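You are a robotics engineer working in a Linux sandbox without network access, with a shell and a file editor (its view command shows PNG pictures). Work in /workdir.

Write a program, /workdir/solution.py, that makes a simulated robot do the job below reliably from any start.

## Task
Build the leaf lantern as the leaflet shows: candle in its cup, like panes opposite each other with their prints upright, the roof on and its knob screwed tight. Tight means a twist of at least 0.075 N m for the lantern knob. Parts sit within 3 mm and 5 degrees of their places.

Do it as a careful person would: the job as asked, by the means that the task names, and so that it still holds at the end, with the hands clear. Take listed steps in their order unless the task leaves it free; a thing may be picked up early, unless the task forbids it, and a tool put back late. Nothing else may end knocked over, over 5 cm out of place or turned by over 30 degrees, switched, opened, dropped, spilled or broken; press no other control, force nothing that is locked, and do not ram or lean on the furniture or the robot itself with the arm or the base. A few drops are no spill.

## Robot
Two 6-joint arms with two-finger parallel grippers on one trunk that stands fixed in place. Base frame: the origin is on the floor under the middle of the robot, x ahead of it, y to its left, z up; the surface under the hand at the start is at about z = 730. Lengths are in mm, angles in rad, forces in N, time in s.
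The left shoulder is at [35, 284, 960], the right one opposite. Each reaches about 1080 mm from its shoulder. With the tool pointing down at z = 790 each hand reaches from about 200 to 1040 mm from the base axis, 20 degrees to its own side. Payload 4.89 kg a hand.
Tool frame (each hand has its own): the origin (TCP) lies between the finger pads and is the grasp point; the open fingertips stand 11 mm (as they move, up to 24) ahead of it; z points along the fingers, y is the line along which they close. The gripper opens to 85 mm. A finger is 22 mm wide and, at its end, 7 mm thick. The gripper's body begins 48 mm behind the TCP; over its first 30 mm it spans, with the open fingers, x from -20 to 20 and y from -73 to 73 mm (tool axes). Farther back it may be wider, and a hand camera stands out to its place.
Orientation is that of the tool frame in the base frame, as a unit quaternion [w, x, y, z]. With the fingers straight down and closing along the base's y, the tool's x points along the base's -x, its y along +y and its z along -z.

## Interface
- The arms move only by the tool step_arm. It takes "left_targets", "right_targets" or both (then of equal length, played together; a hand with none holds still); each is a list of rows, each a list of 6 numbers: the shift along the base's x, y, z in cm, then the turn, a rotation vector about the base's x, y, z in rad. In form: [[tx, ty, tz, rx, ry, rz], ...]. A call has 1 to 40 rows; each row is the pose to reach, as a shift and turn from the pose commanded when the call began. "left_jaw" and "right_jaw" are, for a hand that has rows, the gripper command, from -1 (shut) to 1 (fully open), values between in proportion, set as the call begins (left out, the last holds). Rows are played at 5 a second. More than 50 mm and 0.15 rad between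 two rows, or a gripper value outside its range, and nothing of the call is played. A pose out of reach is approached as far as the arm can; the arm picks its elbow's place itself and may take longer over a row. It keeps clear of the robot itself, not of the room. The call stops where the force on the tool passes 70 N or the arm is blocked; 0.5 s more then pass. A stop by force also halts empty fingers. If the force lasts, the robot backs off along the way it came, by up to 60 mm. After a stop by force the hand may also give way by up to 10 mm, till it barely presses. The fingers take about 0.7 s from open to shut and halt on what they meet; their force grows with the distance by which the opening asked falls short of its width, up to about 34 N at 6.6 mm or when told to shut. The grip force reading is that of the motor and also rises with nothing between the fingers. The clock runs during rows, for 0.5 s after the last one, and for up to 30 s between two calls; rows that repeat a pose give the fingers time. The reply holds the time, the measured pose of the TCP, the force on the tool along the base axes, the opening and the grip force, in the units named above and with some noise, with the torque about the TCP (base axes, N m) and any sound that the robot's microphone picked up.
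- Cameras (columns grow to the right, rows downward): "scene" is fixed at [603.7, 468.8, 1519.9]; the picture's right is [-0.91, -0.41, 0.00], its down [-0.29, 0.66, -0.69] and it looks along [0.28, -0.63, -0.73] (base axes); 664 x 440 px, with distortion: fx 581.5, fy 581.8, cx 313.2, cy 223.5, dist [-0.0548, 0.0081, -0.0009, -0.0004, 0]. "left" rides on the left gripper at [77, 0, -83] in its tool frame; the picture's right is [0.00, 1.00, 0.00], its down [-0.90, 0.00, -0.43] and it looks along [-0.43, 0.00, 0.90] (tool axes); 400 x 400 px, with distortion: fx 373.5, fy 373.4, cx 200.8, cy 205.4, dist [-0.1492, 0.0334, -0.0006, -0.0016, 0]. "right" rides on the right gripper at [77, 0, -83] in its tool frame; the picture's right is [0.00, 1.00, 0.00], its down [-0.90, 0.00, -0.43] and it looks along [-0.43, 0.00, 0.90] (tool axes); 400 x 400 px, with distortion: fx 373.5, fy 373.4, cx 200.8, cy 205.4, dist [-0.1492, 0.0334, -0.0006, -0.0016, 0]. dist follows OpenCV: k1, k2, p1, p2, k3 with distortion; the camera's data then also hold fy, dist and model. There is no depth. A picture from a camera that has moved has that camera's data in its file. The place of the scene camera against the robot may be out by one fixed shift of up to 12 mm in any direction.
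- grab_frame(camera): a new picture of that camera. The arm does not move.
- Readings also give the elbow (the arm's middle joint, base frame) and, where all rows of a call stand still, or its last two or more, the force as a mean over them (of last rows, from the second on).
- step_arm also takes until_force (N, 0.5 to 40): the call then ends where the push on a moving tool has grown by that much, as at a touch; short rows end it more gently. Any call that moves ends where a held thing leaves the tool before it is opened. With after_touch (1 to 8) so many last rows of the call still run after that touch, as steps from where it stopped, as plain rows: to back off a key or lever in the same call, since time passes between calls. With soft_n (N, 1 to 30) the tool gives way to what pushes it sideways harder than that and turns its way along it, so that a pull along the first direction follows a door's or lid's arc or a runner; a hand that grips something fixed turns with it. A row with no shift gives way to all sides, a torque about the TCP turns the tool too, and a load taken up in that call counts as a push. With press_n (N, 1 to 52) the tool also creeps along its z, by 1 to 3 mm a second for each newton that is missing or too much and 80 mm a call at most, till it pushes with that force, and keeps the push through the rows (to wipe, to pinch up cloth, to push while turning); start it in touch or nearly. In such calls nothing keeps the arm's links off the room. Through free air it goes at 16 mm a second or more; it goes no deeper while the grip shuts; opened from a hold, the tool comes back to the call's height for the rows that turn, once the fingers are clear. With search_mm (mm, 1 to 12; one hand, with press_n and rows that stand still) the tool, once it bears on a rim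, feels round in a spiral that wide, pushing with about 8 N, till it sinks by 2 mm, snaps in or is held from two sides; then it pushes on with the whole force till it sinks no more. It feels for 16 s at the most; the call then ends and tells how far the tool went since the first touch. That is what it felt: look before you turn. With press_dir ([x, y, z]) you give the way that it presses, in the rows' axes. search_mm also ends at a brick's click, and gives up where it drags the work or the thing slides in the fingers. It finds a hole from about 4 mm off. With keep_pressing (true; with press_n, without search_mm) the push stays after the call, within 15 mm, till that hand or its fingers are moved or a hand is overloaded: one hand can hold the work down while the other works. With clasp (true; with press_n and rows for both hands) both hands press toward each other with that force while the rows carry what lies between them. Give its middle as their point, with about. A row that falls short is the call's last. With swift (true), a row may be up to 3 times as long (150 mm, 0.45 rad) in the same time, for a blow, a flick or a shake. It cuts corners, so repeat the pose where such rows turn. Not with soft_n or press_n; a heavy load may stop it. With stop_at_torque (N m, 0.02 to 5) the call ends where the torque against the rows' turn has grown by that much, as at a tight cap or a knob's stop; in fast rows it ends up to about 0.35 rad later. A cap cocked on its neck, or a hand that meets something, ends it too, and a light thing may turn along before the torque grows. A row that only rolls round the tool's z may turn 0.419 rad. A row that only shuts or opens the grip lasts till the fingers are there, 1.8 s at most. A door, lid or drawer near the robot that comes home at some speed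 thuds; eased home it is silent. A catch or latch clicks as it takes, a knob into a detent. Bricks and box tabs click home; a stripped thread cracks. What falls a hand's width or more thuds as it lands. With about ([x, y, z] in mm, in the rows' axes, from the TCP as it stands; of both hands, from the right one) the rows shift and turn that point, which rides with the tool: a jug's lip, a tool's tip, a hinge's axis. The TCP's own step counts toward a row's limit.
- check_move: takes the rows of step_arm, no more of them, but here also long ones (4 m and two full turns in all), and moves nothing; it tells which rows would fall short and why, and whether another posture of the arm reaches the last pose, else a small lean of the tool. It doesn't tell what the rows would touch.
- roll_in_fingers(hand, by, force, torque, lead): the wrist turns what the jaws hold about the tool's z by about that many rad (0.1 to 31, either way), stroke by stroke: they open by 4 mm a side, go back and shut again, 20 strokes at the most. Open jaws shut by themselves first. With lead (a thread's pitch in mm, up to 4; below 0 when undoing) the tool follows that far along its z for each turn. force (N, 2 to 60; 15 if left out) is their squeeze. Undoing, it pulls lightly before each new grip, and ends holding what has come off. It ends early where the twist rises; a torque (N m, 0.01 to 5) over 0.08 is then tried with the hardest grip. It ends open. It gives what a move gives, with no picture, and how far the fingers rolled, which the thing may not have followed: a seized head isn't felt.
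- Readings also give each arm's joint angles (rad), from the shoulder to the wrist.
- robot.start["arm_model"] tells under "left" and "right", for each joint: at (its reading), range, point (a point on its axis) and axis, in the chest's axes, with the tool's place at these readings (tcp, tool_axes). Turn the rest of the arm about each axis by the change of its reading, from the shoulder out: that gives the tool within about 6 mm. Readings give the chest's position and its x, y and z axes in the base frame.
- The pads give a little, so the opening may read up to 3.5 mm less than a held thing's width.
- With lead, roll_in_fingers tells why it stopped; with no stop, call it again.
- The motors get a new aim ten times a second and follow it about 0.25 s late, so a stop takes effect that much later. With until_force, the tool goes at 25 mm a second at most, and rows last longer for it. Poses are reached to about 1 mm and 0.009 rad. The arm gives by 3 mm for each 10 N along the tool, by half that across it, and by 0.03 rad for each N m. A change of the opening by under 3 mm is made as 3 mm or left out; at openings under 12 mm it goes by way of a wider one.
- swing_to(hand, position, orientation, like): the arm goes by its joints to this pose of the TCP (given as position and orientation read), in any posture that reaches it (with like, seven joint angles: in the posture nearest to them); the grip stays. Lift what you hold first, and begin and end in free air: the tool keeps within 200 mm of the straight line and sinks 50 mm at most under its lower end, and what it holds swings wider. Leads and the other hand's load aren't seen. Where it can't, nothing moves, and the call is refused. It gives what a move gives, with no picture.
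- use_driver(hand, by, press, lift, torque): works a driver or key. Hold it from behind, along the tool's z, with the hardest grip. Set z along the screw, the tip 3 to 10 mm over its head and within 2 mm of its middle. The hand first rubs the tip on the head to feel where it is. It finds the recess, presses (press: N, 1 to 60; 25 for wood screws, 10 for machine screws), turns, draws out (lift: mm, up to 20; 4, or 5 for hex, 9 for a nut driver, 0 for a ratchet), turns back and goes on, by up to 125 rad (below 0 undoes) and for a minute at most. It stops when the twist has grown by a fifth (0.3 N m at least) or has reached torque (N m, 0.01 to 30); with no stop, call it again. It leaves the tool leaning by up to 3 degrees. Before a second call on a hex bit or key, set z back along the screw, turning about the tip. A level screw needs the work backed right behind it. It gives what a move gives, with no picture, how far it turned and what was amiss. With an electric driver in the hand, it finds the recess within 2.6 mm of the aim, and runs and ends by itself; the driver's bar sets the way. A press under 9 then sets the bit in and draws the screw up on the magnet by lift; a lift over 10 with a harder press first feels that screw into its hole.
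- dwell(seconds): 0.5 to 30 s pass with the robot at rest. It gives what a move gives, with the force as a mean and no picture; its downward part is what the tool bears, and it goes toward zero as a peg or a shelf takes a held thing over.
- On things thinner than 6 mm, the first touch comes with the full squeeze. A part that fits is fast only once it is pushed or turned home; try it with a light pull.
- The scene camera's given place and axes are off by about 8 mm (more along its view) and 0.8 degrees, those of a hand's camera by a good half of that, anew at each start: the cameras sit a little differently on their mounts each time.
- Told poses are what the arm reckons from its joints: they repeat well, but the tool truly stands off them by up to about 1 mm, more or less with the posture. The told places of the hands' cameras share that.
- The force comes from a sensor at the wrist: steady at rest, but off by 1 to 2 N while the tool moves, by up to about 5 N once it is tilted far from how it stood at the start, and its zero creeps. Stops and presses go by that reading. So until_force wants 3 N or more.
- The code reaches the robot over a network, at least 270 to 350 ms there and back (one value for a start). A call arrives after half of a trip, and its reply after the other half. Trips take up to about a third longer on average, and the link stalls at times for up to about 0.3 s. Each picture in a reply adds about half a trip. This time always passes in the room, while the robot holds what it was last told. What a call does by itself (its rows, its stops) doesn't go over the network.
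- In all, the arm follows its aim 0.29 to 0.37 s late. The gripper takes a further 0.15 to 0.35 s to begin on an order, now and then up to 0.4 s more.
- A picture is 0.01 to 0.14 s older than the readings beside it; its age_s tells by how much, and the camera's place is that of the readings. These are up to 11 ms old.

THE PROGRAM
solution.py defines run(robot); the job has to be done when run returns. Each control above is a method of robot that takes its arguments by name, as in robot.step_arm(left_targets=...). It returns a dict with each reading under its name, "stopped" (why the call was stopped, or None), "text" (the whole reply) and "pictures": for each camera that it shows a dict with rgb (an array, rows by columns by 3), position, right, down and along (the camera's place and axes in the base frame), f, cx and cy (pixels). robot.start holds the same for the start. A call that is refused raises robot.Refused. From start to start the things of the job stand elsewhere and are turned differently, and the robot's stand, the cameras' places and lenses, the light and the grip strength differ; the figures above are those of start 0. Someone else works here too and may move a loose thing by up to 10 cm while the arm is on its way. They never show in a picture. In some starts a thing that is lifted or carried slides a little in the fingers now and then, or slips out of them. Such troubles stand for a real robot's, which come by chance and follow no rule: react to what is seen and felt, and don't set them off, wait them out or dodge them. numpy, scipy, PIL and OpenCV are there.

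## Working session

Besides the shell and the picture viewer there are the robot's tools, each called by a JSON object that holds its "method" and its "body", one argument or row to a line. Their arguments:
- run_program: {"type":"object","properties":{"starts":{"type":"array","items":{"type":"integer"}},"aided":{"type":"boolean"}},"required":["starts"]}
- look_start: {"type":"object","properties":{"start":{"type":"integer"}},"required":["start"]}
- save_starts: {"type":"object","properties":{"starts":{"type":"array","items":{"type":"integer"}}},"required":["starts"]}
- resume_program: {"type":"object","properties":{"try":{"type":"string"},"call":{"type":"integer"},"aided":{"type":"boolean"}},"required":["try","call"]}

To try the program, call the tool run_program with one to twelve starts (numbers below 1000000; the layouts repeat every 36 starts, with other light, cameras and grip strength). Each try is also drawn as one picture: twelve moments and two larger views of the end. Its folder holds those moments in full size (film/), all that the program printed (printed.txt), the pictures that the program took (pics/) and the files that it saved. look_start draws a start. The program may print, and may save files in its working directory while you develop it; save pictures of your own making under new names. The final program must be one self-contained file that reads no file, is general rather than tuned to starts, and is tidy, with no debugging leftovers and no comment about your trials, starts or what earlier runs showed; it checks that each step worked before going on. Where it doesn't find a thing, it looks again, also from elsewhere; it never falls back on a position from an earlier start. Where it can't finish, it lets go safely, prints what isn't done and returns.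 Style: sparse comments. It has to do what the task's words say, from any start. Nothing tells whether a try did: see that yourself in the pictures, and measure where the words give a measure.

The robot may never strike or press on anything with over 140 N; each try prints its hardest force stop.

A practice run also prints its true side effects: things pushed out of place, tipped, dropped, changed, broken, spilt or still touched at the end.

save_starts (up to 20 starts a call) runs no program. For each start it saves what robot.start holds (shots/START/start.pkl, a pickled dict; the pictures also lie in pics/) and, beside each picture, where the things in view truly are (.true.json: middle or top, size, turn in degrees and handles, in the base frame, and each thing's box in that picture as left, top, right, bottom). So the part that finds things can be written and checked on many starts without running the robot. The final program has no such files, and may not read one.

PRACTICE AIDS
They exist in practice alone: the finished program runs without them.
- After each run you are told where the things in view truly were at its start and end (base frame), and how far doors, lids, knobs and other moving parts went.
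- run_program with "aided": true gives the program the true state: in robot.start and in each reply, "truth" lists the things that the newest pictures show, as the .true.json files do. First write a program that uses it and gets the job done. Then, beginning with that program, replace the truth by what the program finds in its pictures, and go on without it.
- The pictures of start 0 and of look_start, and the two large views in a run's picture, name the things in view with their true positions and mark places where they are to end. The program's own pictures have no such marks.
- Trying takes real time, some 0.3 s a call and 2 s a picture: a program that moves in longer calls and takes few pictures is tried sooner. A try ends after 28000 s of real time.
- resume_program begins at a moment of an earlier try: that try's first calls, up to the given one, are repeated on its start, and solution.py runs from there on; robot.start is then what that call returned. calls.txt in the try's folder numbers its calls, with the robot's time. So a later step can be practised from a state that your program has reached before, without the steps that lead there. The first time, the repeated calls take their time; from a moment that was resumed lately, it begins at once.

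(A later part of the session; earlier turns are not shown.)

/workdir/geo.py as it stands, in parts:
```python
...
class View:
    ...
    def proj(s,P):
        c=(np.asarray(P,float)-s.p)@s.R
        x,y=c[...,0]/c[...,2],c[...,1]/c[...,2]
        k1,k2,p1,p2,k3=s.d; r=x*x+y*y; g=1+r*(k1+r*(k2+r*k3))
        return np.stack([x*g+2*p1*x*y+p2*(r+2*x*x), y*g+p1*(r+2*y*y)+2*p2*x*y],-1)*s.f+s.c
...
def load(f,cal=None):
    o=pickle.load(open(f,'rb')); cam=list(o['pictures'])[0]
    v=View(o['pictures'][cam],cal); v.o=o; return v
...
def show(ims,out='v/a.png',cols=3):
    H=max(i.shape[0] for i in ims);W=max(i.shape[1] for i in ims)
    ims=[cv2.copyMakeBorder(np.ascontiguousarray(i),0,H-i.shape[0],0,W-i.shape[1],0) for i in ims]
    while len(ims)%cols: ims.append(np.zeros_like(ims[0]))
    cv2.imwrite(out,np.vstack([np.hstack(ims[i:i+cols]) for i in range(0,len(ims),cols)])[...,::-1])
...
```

```bash
cd /workdir && ls && cat src/a_core.py && cat src/dev_collect.py && cat geo.py && cat mont.py
```

```text
geo.py
lib0.py
mont.py
pics
runs
shots
solution.py
src
start0
summ.py
v
"""Builds the leaf lantern: cup, candle, posts, panes, roof and knob, in the leaflet's order."""
import itertools

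import cv2
import numpy as np
from scipy.ndimage import gaussian_filter1d, map_coordinates, maximum_filter
from scipy.spatial.transform import Rotation

HANDS = ("left", "right")
UP = np.array([0.0, 0.0, 1.0])
CAMERA_AT = np.array([77.0, 0.0, -83.0])
CAMERA_PITCH = 25.5
TABLE = 730.0
BOARD_THICKNESS = 11.0


class Trouble(Exception):
    """A step did not work."""


# ---------------------------------------------------------------- geometry

def vec(*values):
    return np.array(values, float)


def norm(v):
    return float(np.linalg.norm(v))


def turn(rotvec):
    return Rotation.from_rotvec(rotvec).as_matrix()


def rot_z(degrees):
    return turn(np.radians(degrees) * UP)


def rot_y(degrees):
    return turn([0.0, np.radians(degrees), 0.0])


def wrap(degrees, period=360.0):
    return (degrees + period / 2) % period - period / 2


def heading(v):
    return float(np.degrees(np.arctan2(v[1], v[0])))


def tool_axes(yaw, tilt):
    """Fingers down, leaning by tilt away from the camera's side, then turned by yaw."""
    return rot_z(yaw) @ rot_y(-tilt) @ np.diag([-1.0, 1.0, -1.0])


def fingertip(width):
    """How far the fingertips stand ahead of the TCP at this opening."""
    return np.sqrt(57.0 ** 2 - (width / 2 - 5.7) ** 2) - 33.0


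# ---------------------------------------------------------------- arms

class Arm:
    def __init__(self, robot, name):
        self.robot, self.name = robot, name
        model = robot.start["arm_model"][name]
        point = np.array(model["point"]) + robot.start["chest position"]
        side = np.array(model["axis"][1])
        flat = lambda v: norm(v - side * (v @ side))
        self.shoulder = point[0]
        self.upper, self.fore = flat(point[3] - point[1]), flat(point[4] - point[3])
        self.offset = (point[6] - point[0]) @ side
        tcp = np.array(model["tcp"]) + robot.start["chest position"]
        axis = np.array(model["axis"][6])
        self.hand_length = abs((tcp - point[5]) @ axis)
        self.wrist_length = abs((tcp - point[5]) @ np.array(model["axis"][5]))
        self.yaw = 0.0
        self.read(robot.start)
        self.rebase()

    def read(self, reply):
        w, x, y, z = reply[self.name + "_orientation"]
        self.pos = np.array(reply[self.name + "_position"], float)
        self.axes = Rotation.from_quat([x, y, z, w]).as_matrix()
        self.force = np.array(reply.get(self.name + "_mean force", reply[self.name + "_contact_force"]), float)
        self.width = reply[self.name + "_grip_width"]
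        self.text = reply["text"]
        self.yaw += wrap(heading(self.axes[:, 1]) - 90.0 - self.yaw)
        self.tilt = float(np.degrees(np.arctan2(-self.axes[2, 0], -self.axes[2, 2])))

    def rebase(self):
        self.aim, self.aim_axes = self.pos.copy(), self.axes.copy()

    def links(self, pos, axes):
        """The reach to spare in mm, the arm's heading, and the wrist's and elbow's places."""
        wrist = pos - axes[:, 2] * self.hand_length
        out = (wrist - self.shoulder)[:2]
        angle = np.arctan2(out[1], out[0]) - np.arcsin(np.clip(self.offset / norm(out), -1, 1))
        radial, side = vec(np.cos(angle), np.sin(angle), 0), vec(-np.sin(angle), np.cos(angle), 0)
        link = np.cross(axes[:, 2], side)
        inner = wrist - link / norm(link) * self.wrist_length
        r, h = (inner - self.shoulder) @ radial, inner[2] - self.shoulder[2]
        span = np.hypot(r, h)
        bend = np.arccos(np.clip((self.upper ** 2 + span ** 2 - self.fore ** 2) / (2 * self.upper * span), -1, 1))
        rise = np.arctan2(h, r) + bend
        elbow = self.shoulder + self.upper * (radial * np.cos(rise) + UP * np.sin(rise))
        return self.upper + self.fore - span, np.degrees(angle), (wrist, inner, inner - side * self.offset, elbow)

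    def slack(self, pos, yaw, tilt):
        spare, angle, _ = self.links(pos, tool_axes(yaw, tilt))
        return spare if abs(yaw - angle) < 160 else -100.0

    def play(self, poses, jaw=None, **options):
        """Runs through (position, axes) poses; tells why it stopped early, if it did."""
        for first in range(0, len(poses), 40):
            chunk = poses[first:first + 40]
            rows = [np.r_[(p - self.aim) / 10, Rotation.from_matrix(a @ self.aim_axes.T).as_rotvec()].tolist()
                    for p, a in chunk]
            call = {self.name + "_targets": rows, **options}
            if jaw is not None:
                call[self.name + "_jaw"] = float(np.clip(jaw / 42.5 - 1, -1, 1))
            reply = self.robot.step_arm(**call)
            self.read(reply)
            stop = reply["stopped"] or ("out of reach" if "out of reach" in reply["text"] else None)
            if stop:
                self.rebase()
                return stop
            self.aim, self.aim_axes = chunk[-1]
        return None

    def travel(self, waypoints, step=40.0, jaw=None, settle=1):
        """Moves in free air through (position, yaw, tilt) waypoints."""
        self.rebase()
        poses, last = [], np.r_[self.pos, self.yaw, self.tilt]
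        for pos, yaw, tilt in waypoints:
            goal = np.r_[pos, yaw, tilt]
            count = int(np.ceil(max(norm(goal[:3] - last[:3]) / step, norm(goal[3:] - last[3:]) / 7.0, 1)))
            poses += [(q[:3], tool_axes(q[3], q[4])) for q in np.linspace(last, goal, count + 1)[1:]]
            last = goal
        return self.play(poses + poses[-1:] * settle, jaw)

    def slide(self, shift, step, settle=2, **options):
        """Shifts the aim in a straight line; may be used in contact."""
        count = int(np.ceil(max(norm(shift) / step, 1)))
        poses = [(self.aim + np.multiply(shift, k / count), self.aim_axes) for k in range(1, count + 1)]
        return self.play(poses + poses[-1:] * settle, **options)

    def grip(self, width):
        return self.play([(self.aim, self.aim_axes)] * 3, width)
import pickle
def run(robot):
    arms = {h: Arm(robot, h) for h in HANDS}
    truth = {}
    for t in robot.start['truth']: truth[(t['name'], tuple(t['centre']))] = t
    B = np.array([t for t in truth.values() if 'candle' in t['name']][0]['centre']) - [135, 0, 0]; B[2] = 741
    out = {'B': B, 'pics': {}}
    def shot(a, name):
        o = robot.grab_frame(camera=a.name)
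        out['pics'][name] = dict(pic=o['pictures'][a.name], pos=a.pos, axes=a.axes, width=a.width, truth=o.get('truth'), hand=a.name)
    def look(a, target, dist, yaw, tilt, name, row=-6):
        for t in np.arange(tilt, 40, 3):
            R = tool_axes(yaw, t); ang = np.radians(CAMERA_PITCH + row)
            p = target - R @ vec(-np.sin(ang), 0, np.cos(ang)) * dist - R @ CAMERA_AT
            if a.slack(p, yaw, t) > 10: break
        p[2] = max(p[2], 885)
        s = a.travel([(p, yaw, t)], settle=2)
        print(name, np.round(p), yaw, t, round(a.slack(p, yaw, t)), s, np.round(a.pos - p, 1), round(a.yaw - yaw, 2), round(a.tilt - t, 2))
        shot(a, name)
    L, R = arms['left'], arms['right']
    L.travel([(vec(700, 190, 1150), 0, 0)]); R.travel([(vec(700, -240, 1150), 0, 0)])
    shot(L, 'survey_left'); shot(R, 'survey_right')
    L.travel([(vec(520, 430, 1050), 0, 0)])
    for a, s in ((R, 1), (L, -1)):
        top = B + [0, 0, 26]
        look(a, top, 330, 0, 0, a.name + '_cal0')
        look(a, top, 235, -s * 70, 0, a.name + '_cal1')
        look(a, top, 215, s * 20, -15, a.name + '_cal2')
        look(a, top, 235, s * 105, 0, a.name + '_cal3')
        look(a, top, 270, s * 20, 22, a.name + '_cal4')
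        if a is R:
            look(a, B + [135, 78, 20], 230, 25, 0, 'cup')
            look(a, B + [135, 0, 40], 210, 25, 0, 'candle')
            look(a, B + [135, -68, 20], 230, 30, 0, 'knob')
            look(a, B + [40, -165, 110], 170, 0, 0, 'posts')
            look(a, B + [110, -315, 20], 240, 0, 0, 'roof')
            a.travel([(vec(520, -430, 1050), 0, 0)])
        else:
            look(a, B + [78, 185, 80], 250, 0, 0, 'panes')
            look(a, B + [-4, 185, 88], 160, -90, 0, 'pane0')
            look(a, B + [160, 185, 88], 160, -90, 15, 'pane3')
    pickle.dump(out, open('data.pkl', 'wb'))
import numpy as np, cv2, pickle
from scipy.spatial.transform import Rotation as Rot
from scipy.optimize import least_squares
from scipy.ndimage import map_coordinates, gaussian_filter
def q2R(q): return Rot.from_quat([q[1], q[2], q[3], q[0]]).as_matrix()
class View:
    def __init__(s, pic, cal=None):
        s.pic=pic; s.rgb=pic['rgb']
        M=np.array([pic['right'],pic['down'],pic['along']],float).T
        u,_,vt=np.linalg.svd(M); s.R0=u@vt; s.p0=np.array(pic['position'],float)
        s.f=np.array([pic['f'],pic.get('fy',pic['f'])]); s.c=np.array([pic['cx'],pic['cy']]); s.d=np.array(pic.get('dist',np.zeros(5)),float)
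        s.set(np.zeros(6) if cal is None else cal)
        s.img=cv2.GaussianBlur(s.rgb.astype(np.float32),(0,0),0.7)
    def set(s,cal):
        s.p=s.p0+s.R0@cal[:3]; s.R=s.R0@Rot.from_rotvec(cal[3:6]).as_matrix()
    def proj(s,P):
        c=(np.asarray(P,float)-s.p)@s.R
        x,y=c[...,0]/c[...,2],c[...,1]/c[...,2]
        k1,k2,p1,p2,k3=s.d; r=x*x+y*y; g=1+r*(k1+r*(k2+r*k3))
        return np.stack([x*g+2*p1*x*y+p2*(r+2*x*x), y*g+p1*(r+2*y*y)+2*p2*x*y],-1)*s.f+s.c
    def ray(s,uv):
        K=np.array([[s.f[0],0,s.c[0]],[0,s.f[1],s.c[1]],[0,0,1]])
        n=cv2.undistortPointsIter(np.array(uv,float).reshape(-1,1,2),K,s.d,None,None,(3,30,1e-9)).reshape(-1,2)
        return np.c_[n,np.ones(len(n))]@s.R.T
    def onz(s,uv,z):
        r=s.ray(uv); return s.p+r*((z-s.p[2])/r[:,2])[:,None]
    def onplane(s,uv,ax,z):
        r=s.ray(uv); return s.p+r*((z-s.p[ax])/r[:,ax])[:,None]
    def ortho(s,c,z,half,res=0.2):
        g=np.arange(-half,half+1e-6,res)
        X,Y=np.meshgrid(c[0]+g,c[1]+g,indexing='ij')
        uv=s.proj(np.stack([X,Y,np.full_like(X,z)],-1)).astype(np.float32)
        return cv2.remap(s.rgb,uv[...,0],uv[...,1],cv2.INTER_CUBIC)
def load(f,cal=None):
    o=pickle.load(open(f,'rb')); cam=list(o['pictures'])[0]
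    v=View(o['pictures'][cam],cal); v.o=o; return v
def grid(im,half,res,step=5):
    im=im.copy()
    for k in np.arange(-(half//step)*step,half+.1,step):
        i=int(round((k+half)/res)); col=(255,0,0) if k==0 else (0,255,255)
        for a in range(0,im.shape[0],4):
            if i<im.shape[0]: im[i,a]=col; im[a,i]=col
    return im
def show(ims,out='v/a.png',cols=3):
    H=max(i.shape[0] for i in ims);W=max(i.shape[1] for i in ims)
    ims=[cv2.copyMakeBorder(np.ascontiguousarray(i),0,H-i.shape[0],0,W-i.shape[1],0) for i in ims]
    while len(ims)%cols: ims.append(np.zeros_like(ims[0]))
    cv2.imwrite(out,np.vstack([np.hstack(ims[i:i+cols]) for i in range(0,len(ims),cols)])[...,::-1])
def side(v,c,half,res,gr=10,ax=1):
    g=np.arange(-half,half+1e-6,res)
    A,Z=np.meshgrid(g,-g)
    P=np.zeros(A.shape+(3,))+c; P[...,1-ax]+=A; P[...,2]+=Z
    uv=v.proj(P).astype(np.float32)
    im=cv2.remap(v.rgb,uv[...,0],uv[...,1],cv2.INTER_CUBIC)
    im=(255*(im/255.)**0.6).astype(np.uint8)
    return grid(im,half,res,gr)
import cv2,numpy as np,sys,glob,os
def mont(files,out,cols=3,sc=1.6,flip=False):
    ims=[]
    for f in files:
        i=cv2.imread(f) if isinstance(f,str) else f
        i=cv2.resize(i,None,fx=sc,fy=sc,interpolation=cv2.INTER_CUBIC)
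        if flip: i=np.ascontiguousarray(i[::-1,::-1])
        if isinstance(f,str): cv2.putText(i,os.path.basename(f),(5,18),0,0.6,(0,255,255),2)
        ims.append(i)
    H=max(i.shape[0] for i in ims);W=max(i.shape[1] for i in ims)
    ims=[cv2.copyMakeBorder(i,0,H-i.shape[0],0,W-i.shape[1],0) for i in ims]
    while len(ims)%cols: ims.append(np.zeros_like(ims[0]))
    cv2.imwrite(out,np.vstack([np.hstack(ims[i:i+cols]) for i in range(0,len(ims),cols)]))
if __name__=='__main__':
    mont(sys.argv[4:],sys.argv[1],int(sys.argv[2]),float(sys.argv[3]))
```

```bash
cd /workdir && ls runs | head -50 && ls runs/012_start1 && ls runs/012_start1/pics | head -50 && ls shots/0 shots/0/pics
```

```text
003_start0
004_start0
005_start0
006_start0
007_start0
008_start0
009_start0
010_start0
011_start0
012_start1
012_start11
012_start13
012_start16
012_start2
012_start21
012_start27
012_start3
012_start33
012_start4
012_start8
012_start9
calls.txt
data.pkl
film
film.png
pics
printed.txt
solution.py
000_left.json
000_left.png
000_right.json
000_right.png
000_scene.json
000_scene.png
003_left.json
003_left.png
004_right.json
004_right.png
009_right.json
009_right.png
011_right.json
011_right.png
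014_right.json
014_right.png
016_right.json
016_right.png
019_right.json
019_right.png
021_right.json
021_right.png
024_right.json
024_right.png
026_right.json
026_right.png
029_right.json
029_right.png
031_right.json
031_right.png
035_left.json
035_left.png
038_left.json
038_left.png
040_left.json
040_left.png
043_left.json
043_left.png
045_left.json
045_left.png
048_left.json
048_left.png
050_left.json
050_left.png
053_left.json
053_left.png
shots/0:
pics
start.pkl

shots/0/pics:
000_left.json
000_left.png
000_left.true.json
000_right.json
000_right.png
000_right.true.json
000_scene.json
000_scene.png
000_scene.true.json
```

```bash
cd /workdir && cat > /tmp/m1.py <<'E'
import pickle,sys,cv2,numpy as np
sys.path.insert(0,'/workdir')
from geo import show
S=[1,2,3,4,8,9,11,13,16,21,27,33]
D={s:pickle.load(open(f'runs/012_start{s}/data.pkl','rb')) for s in S}
show([D[s]['pics'][n]['pic']['rgb'] for s in S[:6] for n in ('survey_left','survey_right')],'v/a.png',4)
d=D[1]['pics']
show([d[n]['pic']['rgb'] for n in d if not n.startswith('survey')],'v/b.png',5)
print(list(d))
E
python3 /tmp/m1.py
```

```text
['survey_left', 'survey_right', 'right_cal0', 'right_cal1', 'right_cal2', 'right_cal3', 'right_cal4', 'cup', 'candle', 'knob', 'posts', 'roof', 'left_cal0', 'left_cal1', 'left_cal2', 'left_cal3', 'left_cal4', 'panes', 'pane0', 'pane3']
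```

View /workdir/v/a.png

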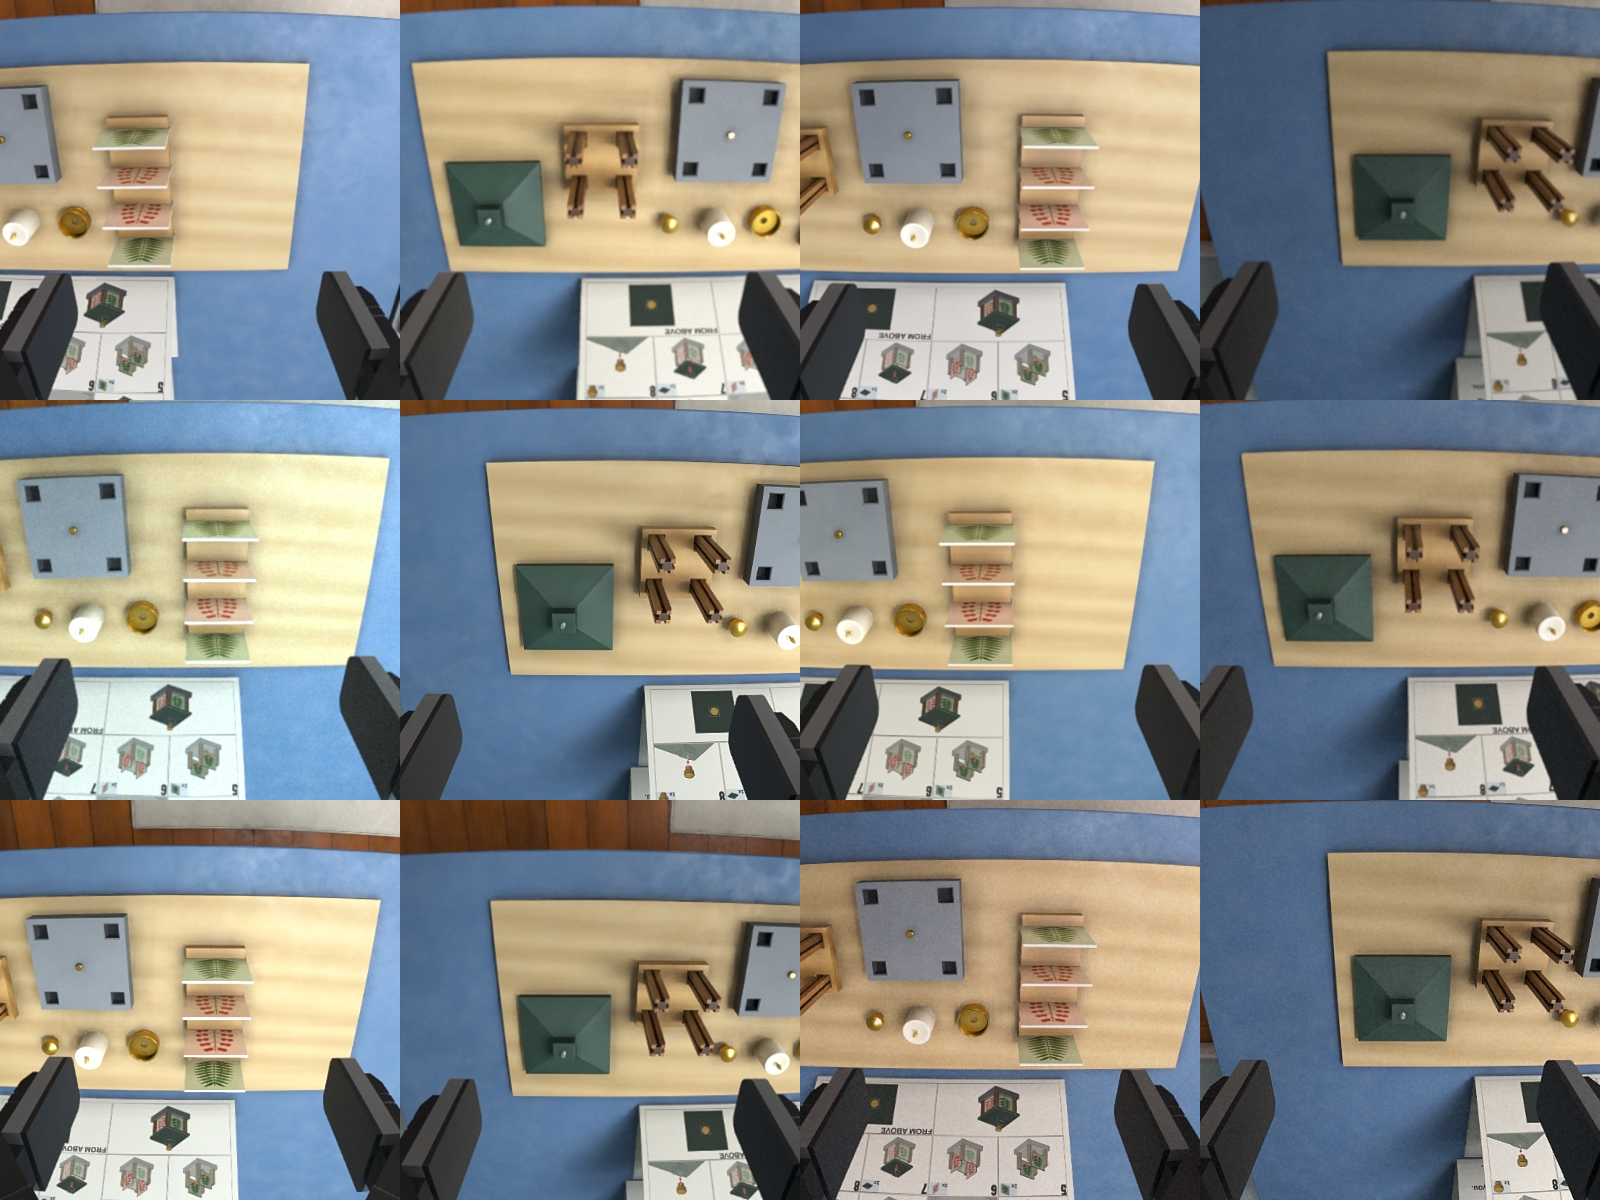

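View /workdir/v/b.png

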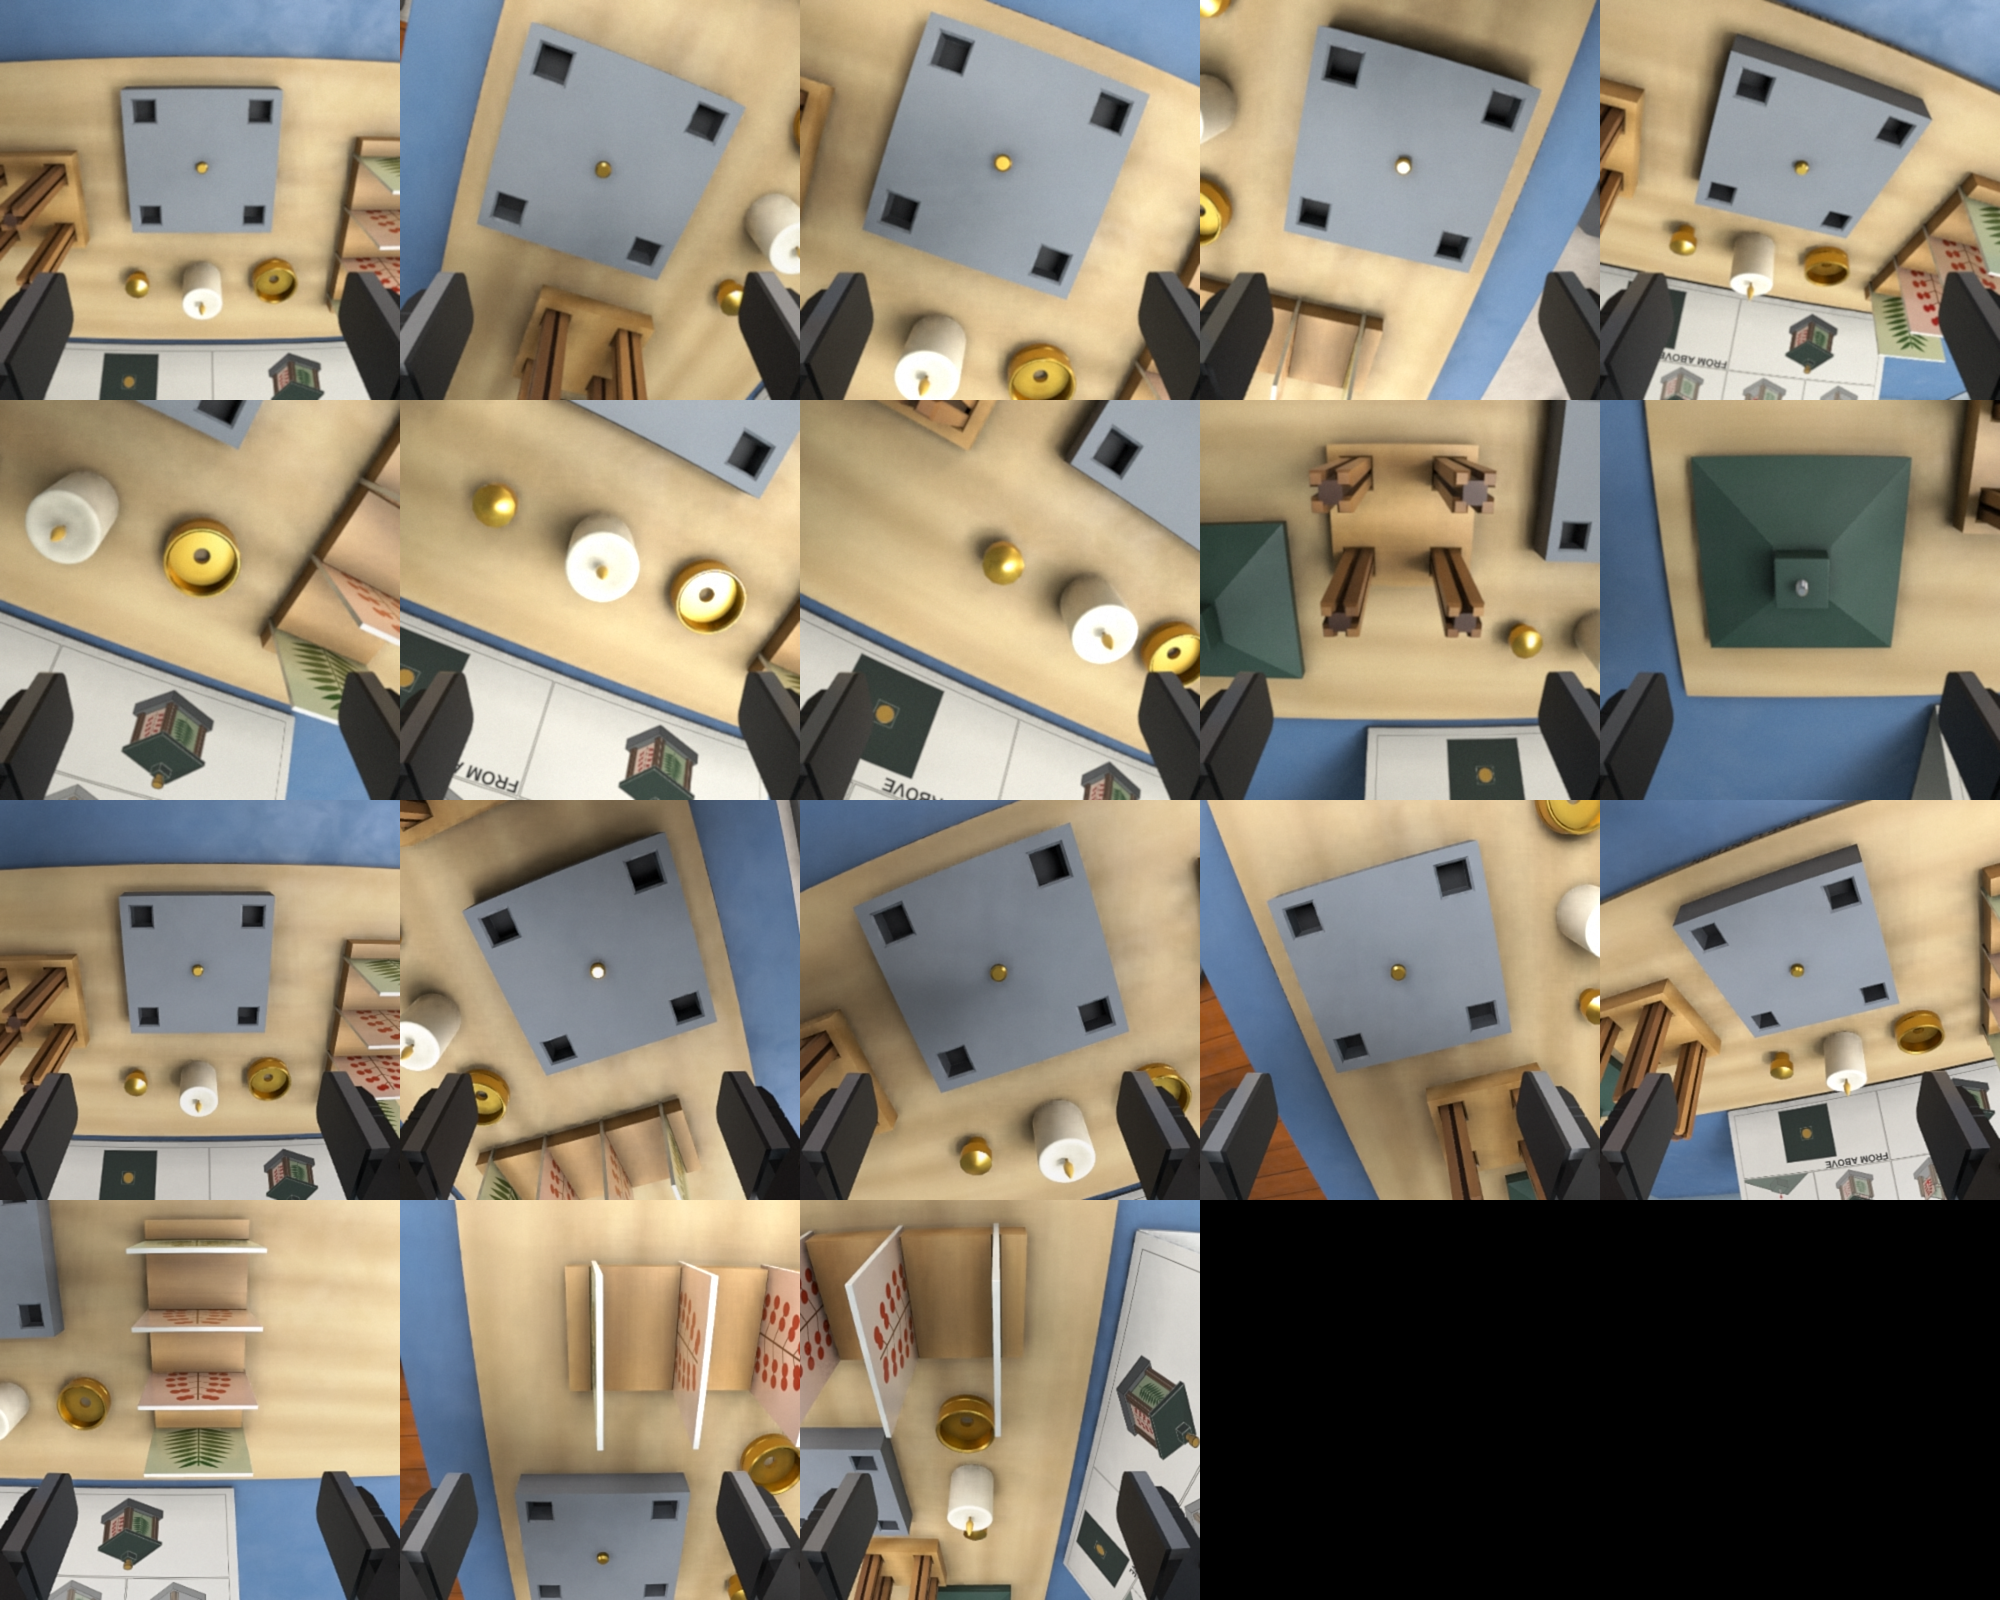

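```bash
cd /workdir && cat > /tmp/m2.py <<'E'
import pickle,sys,cv2,numpy as np
sys.path.insert(0,'/workdir')
from geo import *
np.set_printoptions(precision=4,suppress=True,linewidth=200)
S=[1,2,3,4,8,9,11,13,16,21,27,33]
D={s:pickle.load(open(f'runs/012_start{s}/data.pkl','rb')) for s in S}
p=D[1]['pics']['right_cal1']
print({k:v for k,v in p['pic'].items() if k!='rgb'}, p['pos'], p['axes'])
for s in S[:5]:
  for n in ('right_cal1','right_cal2','left_cal1'):
    p=D[s]['pics'][n]; v=View(p['pic'])
    print(s,n,(v.p0-p['pos'])@p['axes'], Rot.from_matrix(p['axes'].T@v.R0).as_euler('zyx',degrees=True), v.f, v.c)
ims=[]
for s in (1,3,9):
  for n,c,z,h in (('cup',(135,78),761,32),('candle',(135,0),790,32),('knob',(135,-68),760,32),('posts',(10,-135),851,16),('posts',(70,-195),851,16),('roof',(110,-315),793,32)):
    p=D[s]['pics'][n]; v=View(p['pic']); B=D[s]['B']
    uv=v.proj(np.array([B[0]+c[0],B[1]+c[1],z])).round().astype(int); r=50 if h>20 else 40
    im=cv2.copyMakeBorder(v.rgb,60,60,60,60,0)[uv[1]+60-r:uv[1]+60+r,uv[0]+60-r:uv[0]+60+r]
    ims.append(cv2.resize(im,(320,320),interpolation=cv2.INTER_CUBIC))
show(ims,'v/a.png',6)
E
python3 /tmp/m2.py
```

```text
{'position': array([714.7,  -0.9, 988.8]), 'right': array([ 0.9378,  0.3472, -0.0001]), 'down': array([ 0.3141, -0.8485,  0.4259]), 'along': array([ 0.1479, -0.3995, -0.9047]), 'f': 373.5, 'cx': 200.8, 'cy': 205.4, 'fy': 373.4, 'dist': array([-0.1492,  0.0334, -0.0006, -0.0016,  0.    ]), 'model': 'radial', 'age_s': 0.136} [741.7 -73.3 905.5] [[-0.348   0.9375 -0.0021]
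 [ 0.9375  0.348   0.0039]
 [ 0.0044 -0.0006 -1.    ]]
1 right_cal1 [ 77.6385  -0.1729 -82.9571] [ 90.0534 -25.4646  -0.0114] [373.5 373.4] [200.8 205.4]
1 right_cal2 [ 76.7893   0.7292 -83.1411] [ 89.9009 -25.4921   0.0359] [373.5 373.4] [200.8 205.4]
1 left_cal1 [ 77.3005   0.594  -83.8608] [ 90.0009 -25.4823  -0.0191] [373.5 373.4] [200.8 205.4]
2 right_cal1 [ 77.2859  -0.4192 -82.9272] [ 89.9497 -25.4181   0.0154] [373.5 373.4] [200.8 205.4]
2 right_cal2 [ 76.9187   0.5391 -83.0073] [ 89.9402 -25.4147  -0.1336] [373.5 373.4] [200.8 205.4]
2 left_cal1 [ 77.3343   0.4355 -83.6317] [ 90.0619 -25.6124  -0.0505] [373.5 373.4] [200.8 205.4]
3 right_cal1 [ 76.3621  -0.3234 -82.7532] [ 89.9627 -25.4782  -0.0254] [373.5 373.4] [200.8 205.4]
3 right_cal2 [ 76.9978  -0.6927 -83.0117] [ 89.9565 -25.5092  -0.0214] [373.5 373.4] [200.8 205.4]
3 left_cal1 [ 76.7712  -0.5718 -83.7043] [ 90.0188 -25.5027   0.062 ] [373.5 373.4] [200.8 205.4]
4 right_cal1 [ 76.7338  -0.9991 -82.9342] [ 89.745  -25.5105  -0.1657] [373.5 373.4] [200.8 205.4]
4 right_cal2 [ 77.4568   0.0967 -82.2668] [ 89.9627 -25.5201   0.007 ] [373.5 373.4] [200.8 205.4]
4 left_cal1 [ 77.3243  -0.0205 -83.7251] [ 89.9467 -25.3716   0.0143] [373.5 373.4] [200.8 205.4]
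8 right_cal1 [ 77.5169  -0.3783 -83.0118] [ 90.0936 -25.4828   0.0862] [373.5 373.4] [200.8 205.4]
8 right_cal2 [ 77.3822   0.3252 -82.698 ] [ 90.0489 -25.5175   0.0686] [373.5 373.4] [200.8 205.4]
8 left_cal1 [ 77.0723   0.149  -83.8738] [ 90.0259 -25.4518   0.0027] [373.5 373.4] [200.8 205.4]
```

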